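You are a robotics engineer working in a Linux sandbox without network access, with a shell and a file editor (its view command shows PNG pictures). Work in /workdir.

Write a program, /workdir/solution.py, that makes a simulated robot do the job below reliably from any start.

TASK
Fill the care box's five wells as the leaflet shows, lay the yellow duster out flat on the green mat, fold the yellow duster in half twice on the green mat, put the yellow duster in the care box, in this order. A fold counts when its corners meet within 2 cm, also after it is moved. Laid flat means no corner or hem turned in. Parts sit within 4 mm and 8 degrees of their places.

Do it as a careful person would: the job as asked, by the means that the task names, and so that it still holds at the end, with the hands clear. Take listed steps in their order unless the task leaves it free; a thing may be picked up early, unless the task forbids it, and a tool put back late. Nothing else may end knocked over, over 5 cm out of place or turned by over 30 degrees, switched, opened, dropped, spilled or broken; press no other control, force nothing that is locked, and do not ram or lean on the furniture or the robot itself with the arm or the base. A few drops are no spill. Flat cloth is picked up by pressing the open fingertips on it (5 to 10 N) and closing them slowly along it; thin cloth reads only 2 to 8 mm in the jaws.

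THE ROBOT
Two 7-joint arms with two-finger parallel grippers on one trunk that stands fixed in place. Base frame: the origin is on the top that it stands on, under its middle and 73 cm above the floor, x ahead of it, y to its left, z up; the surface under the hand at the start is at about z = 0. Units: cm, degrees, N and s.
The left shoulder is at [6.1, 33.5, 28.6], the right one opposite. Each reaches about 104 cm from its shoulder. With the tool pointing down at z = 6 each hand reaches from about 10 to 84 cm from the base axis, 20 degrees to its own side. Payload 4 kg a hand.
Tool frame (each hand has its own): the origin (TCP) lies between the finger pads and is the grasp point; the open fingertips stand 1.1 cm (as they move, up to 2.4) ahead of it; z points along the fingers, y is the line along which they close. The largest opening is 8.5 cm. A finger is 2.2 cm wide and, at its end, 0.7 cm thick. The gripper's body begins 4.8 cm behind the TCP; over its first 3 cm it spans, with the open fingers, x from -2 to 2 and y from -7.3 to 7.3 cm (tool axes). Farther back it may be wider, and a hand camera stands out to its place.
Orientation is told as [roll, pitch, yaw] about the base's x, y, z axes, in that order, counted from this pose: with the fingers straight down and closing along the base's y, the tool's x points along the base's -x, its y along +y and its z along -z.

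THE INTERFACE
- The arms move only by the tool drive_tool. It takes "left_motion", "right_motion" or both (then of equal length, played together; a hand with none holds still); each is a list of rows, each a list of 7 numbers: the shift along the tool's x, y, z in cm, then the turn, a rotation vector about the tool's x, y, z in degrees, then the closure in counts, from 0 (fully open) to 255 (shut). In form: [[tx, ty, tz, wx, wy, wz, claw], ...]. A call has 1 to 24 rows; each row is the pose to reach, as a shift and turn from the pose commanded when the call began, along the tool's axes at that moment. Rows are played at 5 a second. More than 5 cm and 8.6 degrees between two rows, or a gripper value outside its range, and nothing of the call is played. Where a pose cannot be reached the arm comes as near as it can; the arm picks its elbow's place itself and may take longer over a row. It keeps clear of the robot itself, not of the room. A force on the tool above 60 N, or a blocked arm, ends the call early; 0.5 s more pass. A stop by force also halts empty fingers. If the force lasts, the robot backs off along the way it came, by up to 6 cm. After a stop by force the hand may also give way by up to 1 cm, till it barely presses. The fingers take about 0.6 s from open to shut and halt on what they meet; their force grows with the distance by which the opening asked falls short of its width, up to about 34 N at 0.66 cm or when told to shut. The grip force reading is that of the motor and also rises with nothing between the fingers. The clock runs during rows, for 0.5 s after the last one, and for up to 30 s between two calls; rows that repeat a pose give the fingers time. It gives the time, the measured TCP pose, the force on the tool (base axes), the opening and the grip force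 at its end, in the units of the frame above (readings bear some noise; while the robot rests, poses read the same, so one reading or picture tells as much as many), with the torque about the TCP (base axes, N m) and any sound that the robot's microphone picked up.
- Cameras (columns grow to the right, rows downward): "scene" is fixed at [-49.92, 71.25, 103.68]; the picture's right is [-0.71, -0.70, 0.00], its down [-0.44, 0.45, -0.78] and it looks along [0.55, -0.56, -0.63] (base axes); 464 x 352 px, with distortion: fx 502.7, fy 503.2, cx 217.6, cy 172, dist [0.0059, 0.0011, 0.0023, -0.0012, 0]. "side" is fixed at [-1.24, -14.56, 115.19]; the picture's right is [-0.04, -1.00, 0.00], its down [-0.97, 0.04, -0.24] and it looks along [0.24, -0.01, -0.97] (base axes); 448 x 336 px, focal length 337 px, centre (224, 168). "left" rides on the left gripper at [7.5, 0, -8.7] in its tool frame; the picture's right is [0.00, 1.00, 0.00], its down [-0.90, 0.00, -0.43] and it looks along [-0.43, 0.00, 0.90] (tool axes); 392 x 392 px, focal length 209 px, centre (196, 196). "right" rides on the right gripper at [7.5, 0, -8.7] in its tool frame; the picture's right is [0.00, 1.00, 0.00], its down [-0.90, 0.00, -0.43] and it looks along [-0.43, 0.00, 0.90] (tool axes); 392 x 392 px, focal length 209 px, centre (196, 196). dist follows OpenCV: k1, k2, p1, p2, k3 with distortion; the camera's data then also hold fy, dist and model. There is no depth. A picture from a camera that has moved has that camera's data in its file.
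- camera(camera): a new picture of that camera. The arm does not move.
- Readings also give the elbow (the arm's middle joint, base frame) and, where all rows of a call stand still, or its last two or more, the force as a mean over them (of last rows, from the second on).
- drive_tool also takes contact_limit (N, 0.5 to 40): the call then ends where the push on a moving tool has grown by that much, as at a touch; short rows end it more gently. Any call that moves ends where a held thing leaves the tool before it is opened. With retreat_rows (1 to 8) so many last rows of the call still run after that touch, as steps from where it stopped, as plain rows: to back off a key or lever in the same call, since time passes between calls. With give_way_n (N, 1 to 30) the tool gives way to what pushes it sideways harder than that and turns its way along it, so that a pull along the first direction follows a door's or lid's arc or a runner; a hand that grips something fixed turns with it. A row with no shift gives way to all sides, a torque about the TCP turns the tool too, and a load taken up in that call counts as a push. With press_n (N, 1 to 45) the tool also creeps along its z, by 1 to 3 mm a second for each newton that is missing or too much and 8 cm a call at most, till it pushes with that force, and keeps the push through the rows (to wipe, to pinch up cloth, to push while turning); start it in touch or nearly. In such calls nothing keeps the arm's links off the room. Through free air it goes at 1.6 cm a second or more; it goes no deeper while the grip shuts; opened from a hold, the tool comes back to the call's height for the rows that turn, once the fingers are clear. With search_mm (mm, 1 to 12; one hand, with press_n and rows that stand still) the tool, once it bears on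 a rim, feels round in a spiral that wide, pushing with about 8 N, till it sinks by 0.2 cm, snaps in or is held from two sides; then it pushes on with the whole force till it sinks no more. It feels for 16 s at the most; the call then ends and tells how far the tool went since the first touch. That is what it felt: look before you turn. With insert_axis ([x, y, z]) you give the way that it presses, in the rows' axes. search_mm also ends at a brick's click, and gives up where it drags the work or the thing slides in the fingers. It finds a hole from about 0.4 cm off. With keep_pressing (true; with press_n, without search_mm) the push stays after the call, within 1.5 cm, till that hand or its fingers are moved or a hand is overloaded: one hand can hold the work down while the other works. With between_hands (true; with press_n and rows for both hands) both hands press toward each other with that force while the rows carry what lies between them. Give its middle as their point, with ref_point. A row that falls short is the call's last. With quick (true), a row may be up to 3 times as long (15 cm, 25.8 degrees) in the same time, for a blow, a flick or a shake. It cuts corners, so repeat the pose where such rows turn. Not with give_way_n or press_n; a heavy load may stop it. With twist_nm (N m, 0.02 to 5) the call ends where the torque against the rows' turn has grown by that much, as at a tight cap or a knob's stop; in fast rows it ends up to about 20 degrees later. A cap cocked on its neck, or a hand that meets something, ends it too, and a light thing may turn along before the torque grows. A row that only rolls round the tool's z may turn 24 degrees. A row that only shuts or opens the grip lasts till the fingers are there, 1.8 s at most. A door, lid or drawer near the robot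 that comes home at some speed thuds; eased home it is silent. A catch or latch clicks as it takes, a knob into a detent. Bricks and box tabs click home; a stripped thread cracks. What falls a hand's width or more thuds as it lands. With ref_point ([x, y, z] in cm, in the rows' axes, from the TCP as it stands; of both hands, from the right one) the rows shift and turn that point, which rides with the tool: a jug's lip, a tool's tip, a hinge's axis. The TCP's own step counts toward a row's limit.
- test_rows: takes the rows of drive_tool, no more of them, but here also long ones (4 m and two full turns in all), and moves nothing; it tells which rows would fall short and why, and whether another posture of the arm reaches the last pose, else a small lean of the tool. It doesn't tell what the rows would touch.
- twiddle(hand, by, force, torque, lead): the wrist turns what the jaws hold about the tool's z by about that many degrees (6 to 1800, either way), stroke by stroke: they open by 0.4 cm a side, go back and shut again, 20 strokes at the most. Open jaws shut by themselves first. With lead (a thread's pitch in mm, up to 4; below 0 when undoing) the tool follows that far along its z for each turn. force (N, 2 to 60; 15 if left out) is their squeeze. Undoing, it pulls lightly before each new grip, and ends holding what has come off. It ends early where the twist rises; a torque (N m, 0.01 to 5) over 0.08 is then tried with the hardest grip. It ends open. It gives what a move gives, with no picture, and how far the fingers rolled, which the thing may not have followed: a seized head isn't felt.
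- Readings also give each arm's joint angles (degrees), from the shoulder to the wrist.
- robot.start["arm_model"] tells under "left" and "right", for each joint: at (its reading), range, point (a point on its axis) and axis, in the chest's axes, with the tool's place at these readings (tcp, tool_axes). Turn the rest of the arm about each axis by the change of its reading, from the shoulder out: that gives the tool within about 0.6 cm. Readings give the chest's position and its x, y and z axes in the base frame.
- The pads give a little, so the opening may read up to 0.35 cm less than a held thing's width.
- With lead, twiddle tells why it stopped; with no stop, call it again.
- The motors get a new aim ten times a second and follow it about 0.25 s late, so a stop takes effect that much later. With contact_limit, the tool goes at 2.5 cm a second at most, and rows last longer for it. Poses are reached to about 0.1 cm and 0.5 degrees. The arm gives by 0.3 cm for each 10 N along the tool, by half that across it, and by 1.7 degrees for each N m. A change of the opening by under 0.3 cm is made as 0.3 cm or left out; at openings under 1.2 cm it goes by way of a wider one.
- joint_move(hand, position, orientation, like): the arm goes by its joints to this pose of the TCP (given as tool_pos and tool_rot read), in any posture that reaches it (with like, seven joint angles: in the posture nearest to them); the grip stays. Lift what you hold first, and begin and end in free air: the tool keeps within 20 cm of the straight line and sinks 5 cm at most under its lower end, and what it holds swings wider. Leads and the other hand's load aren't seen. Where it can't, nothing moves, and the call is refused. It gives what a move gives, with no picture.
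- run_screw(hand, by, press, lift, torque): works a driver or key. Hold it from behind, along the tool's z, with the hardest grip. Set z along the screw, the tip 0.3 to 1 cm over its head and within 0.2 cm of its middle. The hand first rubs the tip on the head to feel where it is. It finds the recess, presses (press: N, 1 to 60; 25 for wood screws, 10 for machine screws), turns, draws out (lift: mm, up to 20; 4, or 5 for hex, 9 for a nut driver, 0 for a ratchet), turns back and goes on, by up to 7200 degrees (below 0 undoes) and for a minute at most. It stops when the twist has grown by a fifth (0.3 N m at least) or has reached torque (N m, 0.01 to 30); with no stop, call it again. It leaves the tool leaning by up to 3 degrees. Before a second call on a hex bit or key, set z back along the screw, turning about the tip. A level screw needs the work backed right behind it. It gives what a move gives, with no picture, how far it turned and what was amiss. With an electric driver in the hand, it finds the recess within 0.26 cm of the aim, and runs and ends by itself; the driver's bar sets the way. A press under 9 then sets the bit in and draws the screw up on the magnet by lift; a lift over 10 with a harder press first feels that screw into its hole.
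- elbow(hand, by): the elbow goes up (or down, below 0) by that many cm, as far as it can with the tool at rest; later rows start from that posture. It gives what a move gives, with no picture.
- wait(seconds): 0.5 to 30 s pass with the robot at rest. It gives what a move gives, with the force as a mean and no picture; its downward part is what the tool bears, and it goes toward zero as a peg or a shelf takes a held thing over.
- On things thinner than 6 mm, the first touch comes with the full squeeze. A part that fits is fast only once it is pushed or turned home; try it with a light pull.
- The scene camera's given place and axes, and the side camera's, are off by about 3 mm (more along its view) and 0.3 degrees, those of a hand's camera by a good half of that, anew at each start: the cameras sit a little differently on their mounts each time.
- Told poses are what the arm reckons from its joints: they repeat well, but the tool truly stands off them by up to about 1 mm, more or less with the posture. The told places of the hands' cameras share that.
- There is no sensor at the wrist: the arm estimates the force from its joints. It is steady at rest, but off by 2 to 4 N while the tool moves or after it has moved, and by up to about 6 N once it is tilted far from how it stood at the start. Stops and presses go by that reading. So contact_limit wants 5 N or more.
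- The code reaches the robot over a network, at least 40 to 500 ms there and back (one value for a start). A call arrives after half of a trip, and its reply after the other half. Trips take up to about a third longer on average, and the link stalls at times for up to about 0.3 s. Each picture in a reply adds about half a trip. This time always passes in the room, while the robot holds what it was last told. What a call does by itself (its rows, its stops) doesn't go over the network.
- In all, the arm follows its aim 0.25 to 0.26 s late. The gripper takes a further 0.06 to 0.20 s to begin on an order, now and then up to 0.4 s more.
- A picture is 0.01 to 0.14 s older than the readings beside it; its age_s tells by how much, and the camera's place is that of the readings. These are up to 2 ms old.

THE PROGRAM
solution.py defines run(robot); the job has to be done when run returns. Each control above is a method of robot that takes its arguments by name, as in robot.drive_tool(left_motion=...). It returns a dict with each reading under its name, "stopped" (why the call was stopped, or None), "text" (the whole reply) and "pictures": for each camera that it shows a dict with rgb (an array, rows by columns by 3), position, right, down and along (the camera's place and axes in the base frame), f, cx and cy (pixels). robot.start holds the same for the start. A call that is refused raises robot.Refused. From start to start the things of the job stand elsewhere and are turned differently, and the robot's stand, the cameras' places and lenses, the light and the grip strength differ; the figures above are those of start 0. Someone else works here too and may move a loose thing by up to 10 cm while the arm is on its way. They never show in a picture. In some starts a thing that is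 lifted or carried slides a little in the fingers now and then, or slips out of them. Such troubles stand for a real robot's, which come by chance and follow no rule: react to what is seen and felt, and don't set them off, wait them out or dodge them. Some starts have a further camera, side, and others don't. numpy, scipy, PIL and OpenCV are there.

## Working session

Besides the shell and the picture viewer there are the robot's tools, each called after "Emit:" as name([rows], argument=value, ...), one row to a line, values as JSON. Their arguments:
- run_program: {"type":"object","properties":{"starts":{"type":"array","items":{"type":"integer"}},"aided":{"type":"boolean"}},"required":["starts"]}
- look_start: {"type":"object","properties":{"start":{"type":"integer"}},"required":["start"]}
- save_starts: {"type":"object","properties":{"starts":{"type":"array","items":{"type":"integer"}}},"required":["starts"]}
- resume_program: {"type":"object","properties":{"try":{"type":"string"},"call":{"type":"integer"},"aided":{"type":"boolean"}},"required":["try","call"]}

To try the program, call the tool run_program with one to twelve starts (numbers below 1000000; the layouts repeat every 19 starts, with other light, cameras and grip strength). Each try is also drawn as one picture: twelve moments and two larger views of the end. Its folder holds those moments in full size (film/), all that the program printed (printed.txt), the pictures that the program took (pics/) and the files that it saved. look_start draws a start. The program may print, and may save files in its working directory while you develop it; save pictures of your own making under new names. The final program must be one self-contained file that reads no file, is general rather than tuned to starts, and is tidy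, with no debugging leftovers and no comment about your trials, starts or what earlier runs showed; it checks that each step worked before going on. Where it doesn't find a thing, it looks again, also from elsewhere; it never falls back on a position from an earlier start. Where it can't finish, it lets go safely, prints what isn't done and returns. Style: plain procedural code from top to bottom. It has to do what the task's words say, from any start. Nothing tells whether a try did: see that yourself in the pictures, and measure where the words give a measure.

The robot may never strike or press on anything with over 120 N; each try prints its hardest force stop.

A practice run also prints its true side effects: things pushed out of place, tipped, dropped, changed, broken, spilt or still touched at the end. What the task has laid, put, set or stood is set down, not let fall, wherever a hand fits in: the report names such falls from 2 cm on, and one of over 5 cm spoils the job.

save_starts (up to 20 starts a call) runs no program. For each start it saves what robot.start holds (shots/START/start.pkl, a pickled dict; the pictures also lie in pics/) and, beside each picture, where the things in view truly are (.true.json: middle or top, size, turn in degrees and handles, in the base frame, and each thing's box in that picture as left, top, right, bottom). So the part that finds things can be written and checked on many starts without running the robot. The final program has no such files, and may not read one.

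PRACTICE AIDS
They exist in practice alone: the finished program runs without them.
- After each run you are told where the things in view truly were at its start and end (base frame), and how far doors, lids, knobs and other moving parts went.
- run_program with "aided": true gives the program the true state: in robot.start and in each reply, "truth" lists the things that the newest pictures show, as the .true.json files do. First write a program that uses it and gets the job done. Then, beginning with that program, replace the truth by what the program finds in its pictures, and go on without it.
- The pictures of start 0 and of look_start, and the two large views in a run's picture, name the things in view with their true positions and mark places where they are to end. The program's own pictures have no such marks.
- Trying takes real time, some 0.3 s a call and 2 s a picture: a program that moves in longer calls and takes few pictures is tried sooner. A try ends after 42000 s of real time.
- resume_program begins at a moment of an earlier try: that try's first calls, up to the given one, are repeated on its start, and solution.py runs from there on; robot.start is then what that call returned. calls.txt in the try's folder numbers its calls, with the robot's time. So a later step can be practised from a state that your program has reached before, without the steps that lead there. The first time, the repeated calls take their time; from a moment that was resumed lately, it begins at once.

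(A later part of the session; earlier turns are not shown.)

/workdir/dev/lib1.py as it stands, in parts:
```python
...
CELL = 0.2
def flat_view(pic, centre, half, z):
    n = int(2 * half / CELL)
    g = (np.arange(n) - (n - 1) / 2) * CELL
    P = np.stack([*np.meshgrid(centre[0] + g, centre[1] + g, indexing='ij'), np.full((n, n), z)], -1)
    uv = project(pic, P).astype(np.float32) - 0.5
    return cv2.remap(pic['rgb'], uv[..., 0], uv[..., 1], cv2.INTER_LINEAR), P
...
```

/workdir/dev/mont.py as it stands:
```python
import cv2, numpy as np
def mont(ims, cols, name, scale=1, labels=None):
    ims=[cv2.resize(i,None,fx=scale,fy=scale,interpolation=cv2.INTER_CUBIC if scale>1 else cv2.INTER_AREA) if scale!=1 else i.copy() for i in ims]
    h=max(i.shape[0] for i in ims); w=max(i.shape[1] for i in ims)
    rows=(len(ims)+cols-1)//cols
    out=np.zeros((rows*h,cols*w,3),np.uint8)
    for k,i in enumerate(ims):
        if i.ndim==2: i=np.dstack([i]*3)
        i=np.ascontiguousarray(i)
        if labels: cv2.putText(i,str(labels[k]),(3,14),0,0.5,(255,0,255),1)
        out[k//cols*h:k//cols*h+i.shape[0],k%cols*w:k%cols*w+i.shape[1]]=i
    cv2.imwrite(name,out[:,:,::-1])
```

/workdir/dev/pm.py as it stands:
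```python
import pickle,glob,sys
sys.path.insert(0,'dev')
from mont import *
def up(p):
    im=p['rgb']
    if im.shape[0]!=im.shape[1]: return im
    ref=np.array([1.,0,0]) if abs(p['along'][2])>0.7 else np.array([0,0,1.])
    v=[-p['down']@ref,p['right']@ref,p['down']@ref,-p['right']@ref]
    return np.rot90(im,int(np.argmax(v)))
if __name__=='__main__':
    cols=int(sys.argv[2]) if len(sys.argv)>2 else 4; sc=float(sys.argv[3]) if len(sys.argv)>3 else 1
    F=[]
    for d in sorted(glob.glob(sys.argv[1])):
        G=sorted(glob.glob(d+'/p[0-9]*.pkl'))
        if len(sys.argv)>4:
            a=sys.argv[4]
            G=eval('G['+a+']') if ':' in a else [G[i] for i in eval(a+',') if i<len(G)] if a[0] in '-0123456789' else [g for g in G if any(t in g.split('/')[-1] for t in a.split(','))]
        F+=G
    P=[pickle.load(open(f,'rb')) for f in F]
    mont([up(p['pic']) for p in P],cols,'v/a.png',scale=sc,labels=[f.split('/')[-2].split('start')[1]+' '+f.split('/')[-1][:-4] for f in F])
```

Emit:
run_program(starts=[0,1,2,3,4,5,6,7,9,11,13,17], aided=true)

```text
start 0: the program ran to its end; ended at 117 s after 34 calls; force stops 0; side effects: none; picture: runs/006_start0/film.png
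truly, at the start (base frame, cm): oak oil bottle middle [14.6, -15.5, 5.3], turned 42.0 degrees; beeswax jar middle [5.4, -23.9, 2.4], turned 27.0 degrees; green touch-up pot middle [17.6, -32.7, 2.8], turned -34.0 degrees; blue touch-up pot middle [14.8, -26.2, 2.8], turned -96.0 degrees; cork block middle [22.6, -16.7, 3.5], turned 106.0 degrees; yellow duster middle [39.3, 41.0, 1.8], its own corners [[46.7, 43.2, 0.1], [38.9, 39.1, 1.3], [25.6, 41.4, 0.1], [42.0, 50.7, 0.1]], 30% lying open; green mat top [39.5, 8.5, 0.2], turned -90.0 degrees; care box top [44.1, -28.5, 0.8], turned -90.0 degrees; care leaflet middle [65.4, -34.0, 13.3], turned -90.0 degrees; care box middle [41.0, -28.5, 1.8], turned -90.0 degrees
truly, at the end (base frame, cm): oak oil bottle middle [14.6, -15.5, 5.3], turned 42.0 degrees; beeswax jar middle [5.4, -23.9, 2.4], turned 27.0 degrees; green touch-up pot middle [17.6, -32.7, 2.8], turned -34.0 degrees; blue touch-up pot middle [14.8, -26.2, 2.8], turned -96.0 degrees; cork block middle [22.6, -16.7, 3.5], turned 106.0 degrees; yellow duster middle [45.0, 6.8, 1.7], its own corners [[54.2, -6.9, 0.3], [47.3, 2.2, 0.5], [54.2, 24.9, 0.7], [48.3, 5.9, 0.3]], 27% lying open; green mat top [39.5, 8.5, 0.2], turned -90.0 degrees; care box top [44.1, -28.5, 0.8], turned -90.0 degrees; care box middle [41.0, -28.5, 1.8], turned -90.0 degrees; care leaflet middle [65.4, -34.0, 13.3], turned -90.0 degrees; red supply lead middle [21.6, -66.9, 0.3]

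start 1: the program ran to its end; ended at 113 s after 35 calls; force stops 0; side effects: none; picture: runs/006_start1/film.png
truly, at the start (base frame, cm): oak oil bottle middle [6.6, -23.9, 5.3], turned -45.0 degrees; beeswax jar middle [13.6, -23.2, 2.4], turned -16.0 degrees; green touch-up pot middle [10.3, -12.3, 2.8], turned -127.0 degrees; blue touch-up pot middle [21.2, -28.5, 2.8], turned -79.0 degrees; cork block middle [22.1, -17.3, 3.5], turned -139.0 degrees; yellow duster middle [32.5, 42.0, 1.8], its own corners [[41.5, 45.8, 0.1], [32.3, 39.0, 0.1], [19.2, 40.4, 0.1], [35.4, 51.7, 0.1]], 33% lying open; green mat top [39.5, 13.5, 0.2], turned -90.0 degrees; care box top [44.1, -23.5, 0.8], turned -90.0 degrees; care box middle [41.0, -23.5, 1.8], turned -90.0 degrees; care leaflet middle [65.4, -29.0, 13.3], turned -90.0 degrees
truly, at the end (base frame, cm): oak oil bottle middle [6.6, -23.9, 5.3], turned -45.0 degrees; beeswax jar middle [13.6, -23.2, 2.4], turned -16.0 degrees; green touch-up pot middle [10.3, -12.3, 2.8], turned -127.0 degrees; blue touch-up pot middle [21.2, -28.5, 2.8], turned -79.0 degrees; cork block middle [22.1, -17.3, 3.5], turned -139.0 degrees; yellow duster middle [39.4, 0.9, 1.5], its own corners [[51.3, -4.1, 0.8], [43.6, 6.2, 0.3], [27.1, 15.3, 0.7], [52.2, -0.1, 1.4]], 33% lying open; green mat top [39.5, 13.5, 0.2], turned -90.0 degrees; care box top [44.1, -23.5, 0.8], turned -90.0 degrees; care box middle [41.0, -23.5, 1.8], turned -90.0 degrees; care leaflet middle [65.4, -29.0, 13.3], turned -90.0 degrees

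start 2: the program ran to its end; ended at 114 s after 35 calls; force stops 0; side effects: none; picture: runs/006_start2/film.png
truly, at the start (base frame, cm): oak oil bottle middle [4.2, -15.2, 5.3], turned 3.0 degrees; beeswax jar middle [20.5, -6.7, 2.4], turned -96.0 degrees; green touch-up pot middle [11.3, 6.7, 2.8], turned -121.0 degrees; blue touch-up pot middle [10.2, -4.6, 2.8], turned 34.0 degrees; cork block middle [19.7, -15.2, 3.5], turned -5.0 degrees; yellow duster middle [36.1, 59.7, 1.5], its own corners [[44.3, 60.2, 0.1], [35.4, 55.1, 0.1], [23.4, 60.8, 0.1], [39.6, 67.0, -4.5]], 32% lying open; green mat top [39.5, 23.5, 0.2], turned -90.0 degrees; care box top [44.1, -13.5, 0.8], turned -90.0 degrees; care box middle [41.0, -13.5, 1.8], turned -90.0 degrees; care leaflet middle [65.4, -19.0, 13.3], turned -90.0 degrees
truly, at the end (base frame, cm): oak oil bottle middle [4.2, -15.2, 5.3], turned 3.0 degrees; beeswax jar middle [20.5, -6.7, 2.4], turned -96.0 degrees; green touch-up pot middle [11.3, 6.7, 2.8], turned -121.0 degrees; blue touch-up pot middle [10.2, -4.6, 2.8], turned 34.0 degrees; cork block middle [19.7, -15.2, 3.5], turned -5.0 degrees; yellow duster middle [45.0, 19.8, 0.7], its own corners [[43.9, 1.3, 0.3], [30.1, 25.5, 0.3], [55.2, 39.0, 2.3], [41.5, 13.2, 0.3]], 66% lying open; green mat top [39.5, 23.5, 0.2], turned -90.0 degrees; care box top [44.1, -13.5, 0.8], turned -90.0 degrees; care box middle [41.0, -13.5, 1.8], turned -90.0 degrees; care leaflet middle [65.4, -19.0, 13.3], turned -90.0 degrees; red supply lead middle [21.5, -51.9, 0.3]

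start 3: the program ran to its end; ended at 111 s after 34 calls; force stops 0; side effects: none; picture: runs/006_start3/film.png
truly, at the start (base frame, cm): oak oil bottle middle [14.6, -27.8, 5.3], turned -8.0 degrees; beeswax jar middle [27.3, -42.5, 2.4], turned 67.0 degrees; green touch-up pot middle [13.8, 6.9, 2.8], turned -33.0 degrees; blue touch-up pot middle [17.2, -8.5, 2.8], turned 113.0 degrees; cork block middle [16.9, -20.5, 3.5], turned -62.0 degrees; yellow duster middle [32.2, 60.8, 1.7], its own corners [[40.7, 66.2, 0.1], [33.2, 57.6, 0.2], [18.7, 56.3, 0.1], [33.5, 67.2, -4.9]], 30% lying open; green mat top [39.5, 23.5, 0.2], turned -90.0 degrees; care box top [44.1, -13.5, 0.8], turned -90.0 degrees; care box middle [41.0, -13.5, 1.8], turned -90.0 degrees; care leaflet middle [65.4, -19.0, 13.3], turned -90.0 degrees
truly, at the end (base frame, cm): oak oil bottle middle [14.6, -27.8, 5.3], turned -8.0 degrees; beeswax jar middle [27.3, -42.5, 2.4], turned 67.0 degrees; green touch-up pot middle [13.8, 6.9, 2.8], turned -33.0 degrees; blue touch-up pot middle [17.2, -8.5, 2.8], turned 113.0 degrees; cork block middle [16.9, -20.5, 3.5], turned -62.0 degrees; yellow duster middle [37.6, 36.1, 1.0], its own corners [[36.8, 32.2, 0.3], [29.9, 36.4, 1.5], [55.1, 39.4, 0.7], [27.3, 35.8, 2.4]], 31% lying open; green mat top [39.5, 23.5, 0.2], turned -90.0 degrees; care box top [44.1, -13.5, 0.8], turned -90.0 degrees; care box middle [41.0, -13.5, 1.8], turned -90.0 degrees; care leaflet middle [65.4, -19.0, 13.3], turned -90.0 degrees; red supply lead middle [21.5, -51.9, 0.3]

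start 4: the program ran to its end; ended at 122 s after 35 calls; force stops 0; side effects: none; picture: runs/006_start4/film.png
truly, at the start (base frame, cm): oak oil bottle middle [8.3, -6.4, 5.3], turned -131.0 degrees; beeswax jar middle [24.4, -23.1, 2.4], turned 80.0 degrees; green touch-up pot middle [20.0, 1.1, 2.8], turned -134.0 degrees; blue touch-up pot middle [14.3, -14.5, 2.8], turned -64.0 degrees; cork block middle [8.1, 13.3, 3.5], turned -71.0 degrees; yellow duster middle [31.9, 61.7, 1.8], its own corners [[38.9, 64.1, 0.1], [30.9, 62.0, 0.1], [19.3, 60.1, 0.1], [34.8, 71.3, 0.1]], 30% lying open; green mat top [39.5, 33.5, 0.2], turned -90.0 degrees; care box top [44.1, -3.5, 0.8], turned -90.0 degrees; care box middle [41.0, -3.5, 1.8], turned -90.0 degrees; care leaflet middle [65.4, -9.0, 13.3], turned -90.0 degrees
truly, at the end (base frame, cm): oak oil bottle middle [8.3, -6.4, 5.3], turned -131.0 degrees; beeswax jar middle [24.4, -23.1, 2.4], turned 80.0 degrees; green touch-up pot middle [20.0, 1.1, 2.8], turned -134.0 degrees; blue touch-up pot middle [14.3, -14.5, 2.8], turned -64.0 degrees; cork block middle [8.1, 13.3, 3.5], turned -71.0 degrees; yellow duster middle [45.7, 35.9, 0.9], its own corners [[43.4, 51.2, 0.3], [28.6, 28.8, 0.8], [55.1, 17.0, 0.3], [45.2, 45.4, 1.9]], 60% lying open; green mat top [39.5, 33.5, 0.2], turned -90.0 degrees; care box top [44.1, -3.5, 0.8], turned -90.0 degrees; care box middle [41.0, -3.5, 1.8], turned -90.0 degrees; care leaflet middle [65.4, -9.0, 13.3], turned -90.0 degrees; red supply lead middle [21.5, -41.9, 0.3]

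start 5: the program ran to its end; ended at 119 s after 35 calls; force stops 0; side effects: none; picture: runs/006_start5/film.png
truly, at the start (base frame, cm): oak oil bottle middle [23.9, -24.1, 5.3], turned 55.0 degrees; beeswax jar middle [20.0, 6.2, 2.4], turned -49.0 degrees; green touch-up pot middle [22.3, -9.0, 2.8], turned 164.0 degrees; blue touch-up pot middle [11.6, -13.8, 2.8], turned 58.0 degrees; cork block middle [15.7, -24.3, 3.5], turned -144.0 degrees; yellow duster middle [37.6, 67.8, 1.8], its own corners [[46.4, 68.7, 0.1], [36.5, 67.8, 0.3], [23.8, 70.0, 0.1], [43.3, 73.4, 0.1]], 29% lying open; green mat top [39.5, 33.5, 0.2], turned -90.0 degrees; care box top [44.1, -3.5, 0.8], turned -90.0 degrees; care box middle [41.0, -3.5, 1.8], turned -90.0 degrees; care leaflet middle [65.4, -9.0, 13.3], turned -90.0 degrees
truly, at the end (base frame, cm): oak oil bottle middle [23.9, -24.1, 5.3], turned 55.0 degrees; beeswax jar middle [20.0, 6.2, 2.4], turned -49.0 degrees; green touch-up pot middle [22.3, -9.0, 2.8], turned 164.0 degrees; blue touch-up pot middle [11.6, -13.8, 2.8], turned 58.0 degrees; cork block middle [15.7, -24.3, 3.5], turned -144.0 degrees; yellow duster middle [38.3, 22.9, 1.4], its own corners [[56.3, 22.9, 2.7], [35.6, 25.3, 0.3], [26.7, 16.9, 0.4], [32.7, 25.4, 0.8]], 36% lying open; green mat top [39.5, 33.5, 0.2], turned -90.0 degrees; care box top [44.1, -3.5, 0.8], turned -90.0 degrees; care box middle [41.0, -3.5, 1.8], turned -90.0 degrees; care leaflet middle [65.4, -9.0, 13.3], turned -90.0 degrees

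start 6: the program ran to its end; ended at 128 s after 34 calls; force stops 0; side effects: none; picture: runs/006_start6/film.png
truly, at the start (base frame, cm): oak oil bottle middle [22.8, -27.4, 5.3], turned -136.0 degrees; beeswax jar middle [5.6, -11.6, 2.4], turned 79.0 degrees; green touch-up pot middle [1.1, -20.2, 2.8], turned 138.0 degrees; blue touch-up pot middle [39.3, -42.7, 2.8], turned 47.0 degrees; cork block middle [9.5, 2.5, 3.5], turned -35.0 degrees; yellow duster middle [27.6, 51.5, 1.4], its own corners [[35.0, 56.0, 0.1], [27.0, 50.6, 0.4], [15.2, 47.2, 0.1], [29.0, 56.9, -5.9]], 30% lying open; green mat top [39.5, 13.5, 0.2], turned -90.0 degrees; care box top [44.1, -23.5, 0.8], turned -90.0 degrees; care box middle [41.0, -23.5, 1.8], turned -90.0 degrees; care leaflet middle [65.4, -29.0, 13.3], turned -90.0 degrees
truly, at the end (base frame, cm): oak oil bottle middle [22.8, -27.4, 5.3], turned -136.0 degrees; beeswax jar middle [5.6, -11.6, 2.4], turned 79.0 degrees; green touch-up pot middle [1.1, -20.2, 2.8], turned 138.0 degrees; blue touch-up pot middle [39.3, -42.7, 2.8], turned 47.0 degrees; cork block middle [9.5, 2.5, 3.5], turned -35.0 degrees; yellow duster middle [47.4, 14.1, 0.7], its own corners [[52.3, -4.0, 1.1], [34.3, 1.1, 0.8], [36.7, 32.2, 0.4], [45.1, 25.3, 0.5]], 66% lying open; green mat top [39.5, 13.5, 0.2], turned -90.0 degrees; care box top [44.1, -23.5, 0.8], turned -90.0 degrees; care box middle [41.0, -23.5, 1.8], turned -90.0 degrees; care leaflet middle [65.4, -29.0, 13.3], turned -90.0 degrees; red supply lead middle [21.5, -61.9, 0.3]

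start 7: the program ran to its end; ended at 109 s after 35 calls; force stops 0; side effects: none; picture: runs/006_start7/film.png
truly, at the start (base frame, cm): oak oil bottle middle [13.2, -15.5, 5.3], turned -144.0 degrees; beeswax jar middle [20.5, -39.7, 2.4], turned -94.0 degrees; green touch-up pot middle [22.1, -25.7, 2.8], turned -173.0 degrees; blue touch-up pot middle [19.7, -11.7, 2.8], turned 8.0 degrees; cork block middle [36.1, -39.4, 3.5], turned -93.0 degrees; yellow duster middle [33.1, 50.7, 1.7], its own corners [[40.7, 51.5, 0.1], [32.2, 49.3, 1.0], [19.3, 51.5, 0.1], [38.0, 54.9, 1.2]], 27% lying open; green mat top [39.5, 13.5, 0.2], turned -90.0 degrees; care box top [44.1, -23.5, 0.8], turned -90.0 degrees; care box middle [41.0, -23.5, 1.8], turned -90.0 degrees; care leaflet middle [65.4, -29.0, 13.3], turned -90.0 degrees
truly, at the end (base frame, cm): oak oil bottle middle [13.2, -15.5, 5.3], turned -144.0 degrees; beeswax jar middle [20.5, -39.7, 2.4], turned -94.0 degrees; green touch-up pot middle [22.1, -25.7, 2.8], turned -173.0 degrees; blue touch-up pot middle [19.7, -11.7, 2.8], turned 8.0 degrees; cork block middle [36.1, -39.4, 3.5], turned -93.0 degrees; yellow duster middle [45.2, 13.9, 0.6], its own corners [[49.4, -0.8, 1.3], [31.7, -2.0, 0.3], [32.7, 29.2, 0.3], [49.6, 27.6, 0.6]], 76% lying open; green mat top [39.5, 13.5, 0.2], turned -90.0 degrees; care box top [44.1, -23.5, 0.8], turned -90.0 degrees; care box middle [41.0, -23.5, 1.8], turned -90.0 degrees; care leaflet middle [65.4, -29.0, 13.3], turned -90.0 degrees; red supply lead middle [21.5, -61.9, 0.3]

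start 9: the program ran to its end; ended at 109 s after 35 calls; force stops 0; side effects: none; picture: runs/006_start9/film.png
truly, at the start (base frame, cm): oak oil bottle middle [6.3, -22.3, 5.3], turned -80.0 degrees; beeswax jar middle [11.0, -4.2, 2.4], turned -41.0 degrees; green touch-up pot middle [10.7, 20.4, 2.8], turned -115.0 degrees; blue touch-up pot middle [14.9, -25.3, 2.8], turned 19.0 degrees; cork block middle [10.5, 5.3, 3.5], turned -165.0 degrees; yellow duster middle [27.6, 65.2, 1.4], its own corners [[35.3, 69.5, 0.1], [26.4, 64.6, 0.1], [16.4, 64.1, 0.1], [29.7, 72.5, -4.5]], 32% lying open; green mat top [34.5, 28.5, 0.2], turned -90.0 degrees; care box top [39.1, -8.5, 0.8], turned -90.0 degrees; care box middle [36.0, -8.5, 1.8], turned -90.0 degrees; care leaflet middle [60.4, -14.0, 13.3], turned -90.0 degrees
truly, at the end (base frame, cm): oak oil bottle middle [6.3, -22.3, 5.3], turned -80.0 degrees; beeswax jar middle [11.0, -4.2, 2.4], turned -41.0 degrees; green touch-up pot middle [10.7, 20.4, 2.8], turned -115.0 degrees; blue touch-up pot middle [14.9, -25.3, 2.8], turned 19.0 degrees; cork block middle [10.5, 5.3, 3.5], turned -165.0 degrees; yellow duster middle [34.4, 16.0, 1.6], its own corners [[43.4, 16.1, 3.2], [26.8, 18.5, 2.6], [34.0, 10.8, 0.3], [27.3, 19.3, 1.8]], 27% lying open; green mat top [34.5, 28.5, 0.2], turned -90.0 degrees; care box top [39.1, -8.5, 0.8], turned -90.0 degrees; care box middle [36.0, -8.5, 1.8], turned -90.0 degrees; care leaflet middle [60.4, -14.0, 13.3], turned -90.0 degrees

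start 11: the program ran to its end; ended at 124 s after 35 calls; force stops 0; side effects: none; picture: runs/006_start11/film.png
truly, at the start (base frame, cm): oak oil bottle middle [16.0, -5.3, 5.3], turned 88.0 degrees; beeswax jar middle [9.0, -7.3, 2.4], turned 81.0 degrees; green touch-up pot middle [15.5, -23.0, 2.8], turned 50.0 degrees; blue touch-up pot middle [4.2, 10.0, 2.8], turned -114.0 degrees; cork block middle [7.8, -17.2, 3.5], turned 1.0 degrees; yellow duster middle [21.0, 59.2, 1.7], its own corners [[29.1, 60.4, 0.1], [20.1, 58.9, 0.1], [8.2, 60.8, 0.1], [24.6, 69.7, 0.1]], 31% lying open; green mat top [34.5, 28.5, 0.2], turned -90.0 degrees; care box top [39.1, -8.5, 0.8], turned -90.0 degrees; care box middle [36.0, -8.5, 1.8], turned -90.0 degrees; care leaflet middle [60.4, -14.0, 13.3], turned -90.0 degrees
truly, at the end (base frame, cm): oak oil bottle middle [16.0, -5.3, 5.3], turned 88.0 degrees; beeswax jar middle [9.0, -7.3, 2.4], turned 81.0 degrees; green touch-up pot middle [15.5, -23.0, 2.8], turned 50.0 degrees; blue touch-up pot middle [4.2, 10.0, 2.8], turned -114.0 degrees; cork block middle [7.8, -17.2, 3.5], turned 1.0 degrees; yellow duster middle [35.2, 17.6, 1.4], its own corners [[46.0, 14.8, 1.8], [27.5, 25.0, 2.6], [28.3, 11.2, 0.3], [36.2, 15.1, 0.3]], 27% lying open; green mat top [34.5, 28.5, 0.2], turned -90.0 degrees; care box top [39.1, -8.5, 0.8], turned -90.0 degrees; care box middle [36.0, -8.5, 1.8], turned -90.0 degrees; care leaflet middle [60.4, -14.0, 13.3], turned -90.0 degrees

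start 13: the program ran to its end; ended at 115 s after 34 calls; force stops 0; side effects: none; picture: runs/006_start13/film.png
truly, at the start (base frame, cm): oak oil bottle middle [35.3, -44.0, 5.3], turned -168.0 degrees; beeswax jar middle [4.9, -15.7, 2.4], turned -130.0 degrees; green touch-up pot middle [17.3, -11.8, 2.8], turned 87.0 degrees; blue touch-up pot middle [0.1, -23.7, 2.8], turned 130.0 degrees; cork block middle [17.7, -23.7, 3.5], turned 18.0 degrees; yellow duster middle [29.3, 51.0, 1.7], its own corners [[36.3, 57.5, 0.1], [29.7, 48.1, 0.1], [17.6, 46.9, 0.1], [28.9, 61.1, 0.1]], 31% lying open; green mat top [34.5, 18.5, 0.2], turned -90.0 degrees; care box top [39.1, -18.5, 0.8], turned -90.0 degrees; care leaflet middle [60.4, -24.0, 13.3], turned -90.0 degrees; care box middle [36.0, -18.5, 1.8], turned -90.0 degrees
truly, at the end (base frame, cm): oak oil bottle middle [35.3, -44.0, 5.3], turned -168.0 degrees; beeswax jar middle [4.9, -15.7, 2.4], turned -130.0 degrees; green touch-up pot middle [17.3, -11.8, 2.8], turned 87.0 degrees; blue touch-up pot middle [0.1, -23.7, 2.8], turned 130.0 degrees; cork block middle [17.7, -23.7, 3.5], turned 18.0 degrees; yellow duster middle [40.1, 15.7, 0.8], its own corners [[37.9, -1.1, 0.3], [26.0, 23.4, 0.3], [50.4, 33.4, 2.5], [42.0, 7.8, 0.3]], 71% lying open; green mat top [34.5, 18.5, 0.2], turned -90.0 degrees; care box top [39.1, -18.5, 0.8], turned -90.0 degrees; care box middle [36.0, -18.5, 1.8], turned -90.0 degrees; care leaflet middle [60.4, -24.0, 13.3], turned -90.0 degrees

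start 17: the program ran to its end; ended at 112 s after 34 calls; force stops 0; side effects: none; picture: runs/006_start17/film.png
truly, at the start (base frame, cm): oak oil bottle middle [7.0, -8.1, 5.3], turned 6.0 degrees; beeswax jar middle [22.0, -36.8, 2.4], turned -178.0 degrees; green touch-up pot middle [0.6, -24.5, 2.8], turned -6.0 degrees; blue touch-up pot middle [11.0, 6.1, 2.8], turned 116.0 degrees; cork block middle [18.5, -16.0, 3.5], turned -6.0 degrees; yellow duster middle [31.4, 52.7, 1.6], its own corners [[38.8, 55.0, 0.1], [31.0, 49.7, 0.1], [16.8, 51.7, 0.1], [34.5, 62.8, -0.2]], 31% lying open; green mat top [39.5, 18.5, 0.2], turned -90.0 degrees; care box top [44.1, -18.5, 0.8], turned -90.0 degrees; care box middle [41.0, -18.5, 1.8], turned -90.0 degrees; care leaflet middle [65.4, -24.0, 13.3], turned -90.0 degrees
truly, at the end (base frame, cm): oak oil bottle middle [7.0, -8.1, 5.3], turned 6.0 degrees; beeswax jar middle [22.0, -36.8, 2.4], turned -178.0 degrees; green touch-up pot middle [0.6, -24.5, 2.8], turned -6.0 degrees; blue touch-up pot middle [11.0, 6.1, 2.8], turned 116.0 degrees; cork block middle [18.5, -16.0, 3.5], turned -6.0 degrees; yellow duster middle [48.6, 20.5, 1.0], its own corners [[48.5, 2.4, 0.5], [32.3, 14.1, 0.6], [51.5, 36.2, 2.0], [48.3, 31.9, 1.0]], 45% lying open; green mat top [39.5, 18.5, 0.2], turned -90.0 degrees; care box top [44.1, -18.5, 0.8], turned -90.0 degrees; care box middle [41.0, -18.5, 1.8], turned -90.0 degrees; care leaflet middle [65.4, -24.0, 13.3], turned -90.0 degrees; red supply lead middle [21.5, -56.9, 0.3]
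```

```bash
cd /workdir; cat runs/006_start0/log.txt | cut -c1-220; python3 dev/pm.py 'runs/006*' 10 0.5 heap,drag,spread
```

```text
[ 15.5|  58|4] heap duster ([[46.7, 43.2, 0.1], [38.9, 39.1, 1.3], [25.6, 41.4, 0.1], [42.0, 50.7, 0.1]], 6.2, 0.3)
[ 15.5|  58|4] area 296 [([22.9, 38.2], 87, 115), ([48.9, 38.2], 126, 137), ([50.9, 40.7], 90, 124), ([49.3, 44.8], 92, 113), ([42.0, 50.4], 94, 111)]
[ 15.5|  58|4] pinch pose left [48.7 41.3  0.3] yaw -16 tilt 0 dev 0
[ 22.6| 134|6] pinch left [48.9, 41.18, 2.87] F [-0.4, -0.5, 7.6] gap 0.77 gf 30.0 q [-12  40  -2 108   2  31  24]
[ 27.4| 224|7] hang duster ([[17.6, 5.8, 44.9], [16.3, 9.2, 34.8], [16.6, 6.3, 18.5], [15.3, 12.2, 29.5]], 48.3, 0.07)
[ 27.4| 224|7]  left [20.96, 5.77, 47.23] F [0.9, 0.3, -1.5] gap 0.68 gf 26.2 q [ 25   1 -36  75   0 102 -61]
[ 32.5| 318|8]  left [61.07, 5.47, 3.65] F [-2.6, 0.3, 8.1] gap 0.71 gf 28.2 q [ 16  59 -23  65  22  60 -40]
[ 39.0| 382|11] drag1 duster ([[58.1, 5.7, 1.9], [50.1, 11.0, 0.3], [31.7, 2.1, 0.3], [42.2, 9.7, 0.3]], 5.4, 0.32)
[ 39.0| 382|11] area 300 [([36.2, -3.9], 122, 135), ([62.7, 3.9], 88, 95), ([60.4, 8.5], 114, 136), ([51.0, 10.7], 160, 141), ([41.1, 10.6], 123, 129), ([32.1, 2.0], 87, 99)]
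[ 39.0| 382|11] pinch pose left [34.4  1.6  0.3] yaw -12 tilt 0 dev 0
[ 46.1| 435|13] pinch left [34.37, 1.48, 2.75] F [1.0, 0.7, 5.3] gap 0.27 gf 33.5 q [ 32  42 -23 110  28  33 -62]
[ 51.8| 517|14] hang duster ([[35.0, -11.7, 6.7], [36.7, -18.3, 18.6], [35.0, -9.1, 44.6], [35.3, -15.8, 21.6]], 45.5, 0.1)
[ 51.8| 517|14]  left [33.95, -11.47, 46.91] F [-0.4, 0.3, -1.5] gap 0.27 gf 33.5 q [ 38  32 -50  42  29 106  33]
[ 57.0| 590|15]  left [44.33, 26.96, 3.03] F [-1.1, -0.2, -1.0] gap 0.27 gf 33.8 q [-18  44 -39 116  48  37  51]
[ 63.5| 637|18] drag2 duster ([[41.0, -5.1, 0.3], [41.5, -1.0, 3.2], [45.3, 29.4, 0.3], [42.7, 1.2, 0.4]], 4.0, 0.34)
[ 63.5| 637|18] area 323 [([28.4, -1.0], 95, 106), ([40.8, -4.7], 84, 96), ([44.9, 29.3], 52, 84)]
[ 63.5| 637|18] pinch pose left [44.3 27.1  0.3] yaw 73 tilt 0 dev 0
[ 63.5| 637|18] pinch pose right [39.6 -2.7  0.3] yaw 120 tilt 0 dev 0
[ 76.5| 788|20] pinch left [44.3, 27.11, 2.76] F [-0.8, 0.8, 7.7] gap 0.27 gf 33.5 q [  2  38  -9 117  12  26 -93]
[ 76.5| 788|20] pinch right [39.64, -2.45, 3.01] F [1.2, 2.5, 6.9] gap 0.71 gf 8.0 q [ 30  43 -19 104  22  36  59]
[ 76.5| 788|20] spread width 29.90425729272447 spin 6.976903812958284
[ 78.1| 814|21] SHORT left [22.5 23.6 36.4] [43.2 27.  12.6] [0.9, 24.5, -11.2, 114.4, 7.6, 42.0, -90.6] ['stopped in row 3 (right hand): the held thing left the tool; the commanded pose is now the measured one']
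[ 78.1| 814|21] SHORT right [21.5 -6.6 36.4] [38.7 -2.6 12.7] [26.1, 33.3, -24.4, 100.9, 17.1, 49.5, 62.0] ['stopped in row 3 (right hand): the held thing left the tool; the commanded pose is now the measured one']
[ 78.1| 814|21] STOPPED stopped in row 3 (right hand): the held thing left the tool; the commanded pose is now the measured one
[ 78.1| 814|21] curtain duster ([[40.6, -4.1, 0.4], [42.5, 1.5, 2.0], [43.9, 29.2, 10.3], [44.1, 4.0, 0.3]], 11.2, 0.33)
[ 78.1| 814|21]  left [43.17, 26.99, 12.57] F [-0.5, 0.4, -1.8] gap 0.27 gf 33.5 q [  1  24 -11 114   8  42 -91]
[ 78.1| 814|21]  right [38.74, -2.65, 12.66] F [1.2, 1.1, 0.5] gap 0.0 gf 27.0 q [ 26  33 -24 101  17  50  62]
[ 83.1| 880|23]  left [53.09, 23.62, 3.33] F [-0.3, 0.3, -1.4] gap 0.27 gf 34.0 q [   6   44   -9   99   10   38 -100]
[ 83.1| 880|23]  right [51.98, -6.63, 3.28] F [1.1, 3.5, 2.7] gap 0.0 gf 26.7 q [ 17  50 -22  88  23  47  79]
[ 90.3| 930|26] spread1 duster ([[37.8, -3.0, 0.4], [43.5, 11.1, 2.2], [56.5, 23.3, 1.0], [44.4, 13.8, 0.3]], 3.5, 0.33)
[ 90.3| 930|26] area 311 [([28.9, 2.9], 114, 135), ([37.7, -2.5], 86, 99), ([43.3, 6.9], 142, 127), ([56.1, 22.4], 46, 42)]
[ 90.3| 930|26] pinch pose left [54.  21.6  0.3] yaw 22 tilt 0 dev 0
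[ 90.3| 930|26] pinch pose right [37.3 -0.2  0.3] yaw 102 tilt 0 dev 0
[ 99.3|1010|28] pinch left [54.1, 21.7, 2.61] F [-1.0, 2.9, 7.4] gap 0.24 gf 33.6 q [  1  47 -19  96  22  41 -54]
[ 99.3|1010|28] pinch right [37.35, -0.18, 2.77] F [-0.9, 1.9, 7.2] gap 0.24 gf 33.9 q [ 30  45 -24 104  29  37  30]
[ 99.3|1010|28] spread width 27.55308528659525 spin 36.45467814032759
[103.8|1085|29] curtain duster ([[23.9, -7.1, 33.6], [25.9, 0.9, 25.0], [23.7, 24.5, 33.4], [25.5, 2.8, 21.8]], 36.2, 0.25)
[103.8|1085|29]  left [22.23, 22.26, 35.98] F [-0.7, 1.4, -1.4] gap 0.24 gf 33.7 q [ -6 -18 -25 109  -8  87 -76]
[103.8|1085|29]  right [21.76, -5.36, 36.17] F [1.1, 2.3, 3.0] gap 0.2 gf 34.1 q [ 14   3 -48  94   2  84  76]
[108.7|1170|31]  left [52.66, 22.33, 2.77] F [-1.3, 1.7, -0.3] gap 0.24 gf 33.6 q [  1  46 -18  99  21  39 -89]
[108.7|1170|31]  right [52.25, -5.5, 3.2] F [1.1, 1.4, 0.9] gap 0.2 gf 33.8 q [ 14  53 -30  85  31  50  84]
[116.0|1217|34] spread2 duster ([[54.2, -6.9, 0.3], [47.3, 2.2, 0.5], [54.2, 24.9, 0.7], [48.3, 5.9, 0.3]], 5.6, 0.27)
[116.0|1217|34] area 240 [([44.3, -6.5], 112, 138), ([54.1, -6.2], 40, 78), ([47.9, 5.8], 184, 126), ([54.0, 24.4], 54, 69), ([41.8, 16.0], 145, 143)]
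```

```bash
cd /workdir; cat > dev/fv.py <<'E'
import sys,glob; sys.path.insert(0,'dev')
exec(open('dev/lib1.py').read())
from mont import mont
ims=[];lab=[]
cols=int(sys.argv[2]); sc=float(sys.argv[3]); tags=sys.argv[4].split(','); half=float(sys.argv[5]) if len(sys.argv)>5 else 25
for d in sorted(glob.glob(sys.argv[1]),key=lambda d:int(d.split('start')[1])):
  for f in sorted(glob.glob(d+'/p[0-9]*.pkl')):
    if not any(t in f.split('/')[-1] for t in tags): continue
    D=pickle.load(open(f,'rb')); t=[t for t in D['truth'] or [] if 'duster' in t['name']]
    pic=D['pic']; m=t[0]['centre'] if t else pic['position']-pic['along']*pic['position'][2]/pic['along'][2]
    im,P=flat_view(pic,m,half,.4); im=im[::-1,::-1].copy()
    im=cv2.resize(im,None,fx=sc,fy=sc,interpolation=cv2.INTER_CUBIC)
    if t:
      for k,c in enumerate(t[0]['own_corners']):
        c=np.array(c); c=pic['position']+(c-pic['position'])*(pic['position'][2]-.4)/(pic['position'][2]-c[2])
        q=(int((P[-1,-1,1]-c[1])/CELL*sc),int((P[-1,-1,0]-c[0])/CELL*sc))
        cv2.circle(im,q,3,[(255,0,0),(0,0,255),(255,0,255),(0,0,0)][k],1)
    ims.append(im); lab.append(d.split('start')[1]+' '+f.split('/')[-1][4:-4])
mont(ims,cols,'v/a.png',1,labels=lab)
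E
python3 dev/fv.py 'runs/006*' 8 1 drag,spread; grep -h "STOPPED" runs/006*/log.txt | cut -c1-120; grep -H "pinch [lr]" runs/006*/log.txt | awk '{for(i=1;i<=NF;i++) if($i=="gap") printf "%s/%s ", $(i+1), $(i+3)}'
```

```text
[ 78.1| 814|21] STOPPED stopped in row 3 (right hand): the held thing left the tool; the commanded pose is now the measu
[103.2|1180|30] STOPPED stopped in row 3 (left hand): the held thing left the tool; the commanded pose is now the measur
[115.1|1090|30] STOPPED stopped in row 9 (left hand): the held thing left the tool; the commanded pose is now the measur
[ 77.9| 730|21] STOPPED stopped in row 5 (left hand): the held thing left the tool; the commanded pose is now the measur
[ 81.7| 700|21] STOPPED stopped in row 5 (left hand): the held thing left the tool; the commanded pose is now the measur
[107.8| 894|30] STOPPED stopped in row 12 (left hand): the held thing left the tool; the commanded pose is now the measu
[ 81.7| 750|20] STOPPED stopped in row 5 (left hand): the held thing left the tool; the commanded pose is now the measur
0.77/30.0 0.27/33.5 0.27/33.5 0.71/8.0 0.24/33.6 0.24/33.9 0.68/5.7 0.16/16.1 0.31/5.9 0.23/21.9 0.81/4.4 0.29/6.6 0.6/4.8 0.6/5.5 0.2/34.9 0.6/6.9 0.12/34.8 0.24/35.2 0.76/13.0 0.2/35.7 1.12/33.4 0.92/31.6 1.16/34.7 0.6/5.5 0.6/23.8 0.32/31.5 0.36/33.4 0.32/5.1 0.32/33.6 0.24/30.9 0.52/6.2 0.28/39.8 0.28/40.5 0.52/4.6 0.28/39.8 0.36/40.0 0.59/5.7 0.92/40.9 0.76/30.1 0.56/4.4 0.2/44.1 0.0/28.7 0.52/29.3 0.29/10.1 2.64/0.0 2.68/0.4 1.16/42.2 0.23/41.7 0.77/5.2 0.29/27.4 2.75/0.0 2.69/0.7 0.08/30.9 0.24/25.3 0.73/10.6 0.73/16.6 2.61/0.2 2.48/0.8 0.63/3.8 0.23/33.9 0.48/5.4 0.24/26.4 0.33/26.7 0.48/2.8 0.21/26.6 0.24/26.3 0.73/15.4 0.24/42.3 0.27/41.8 0.27/41.7 0.0/33.4 0.24/41.6 
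```

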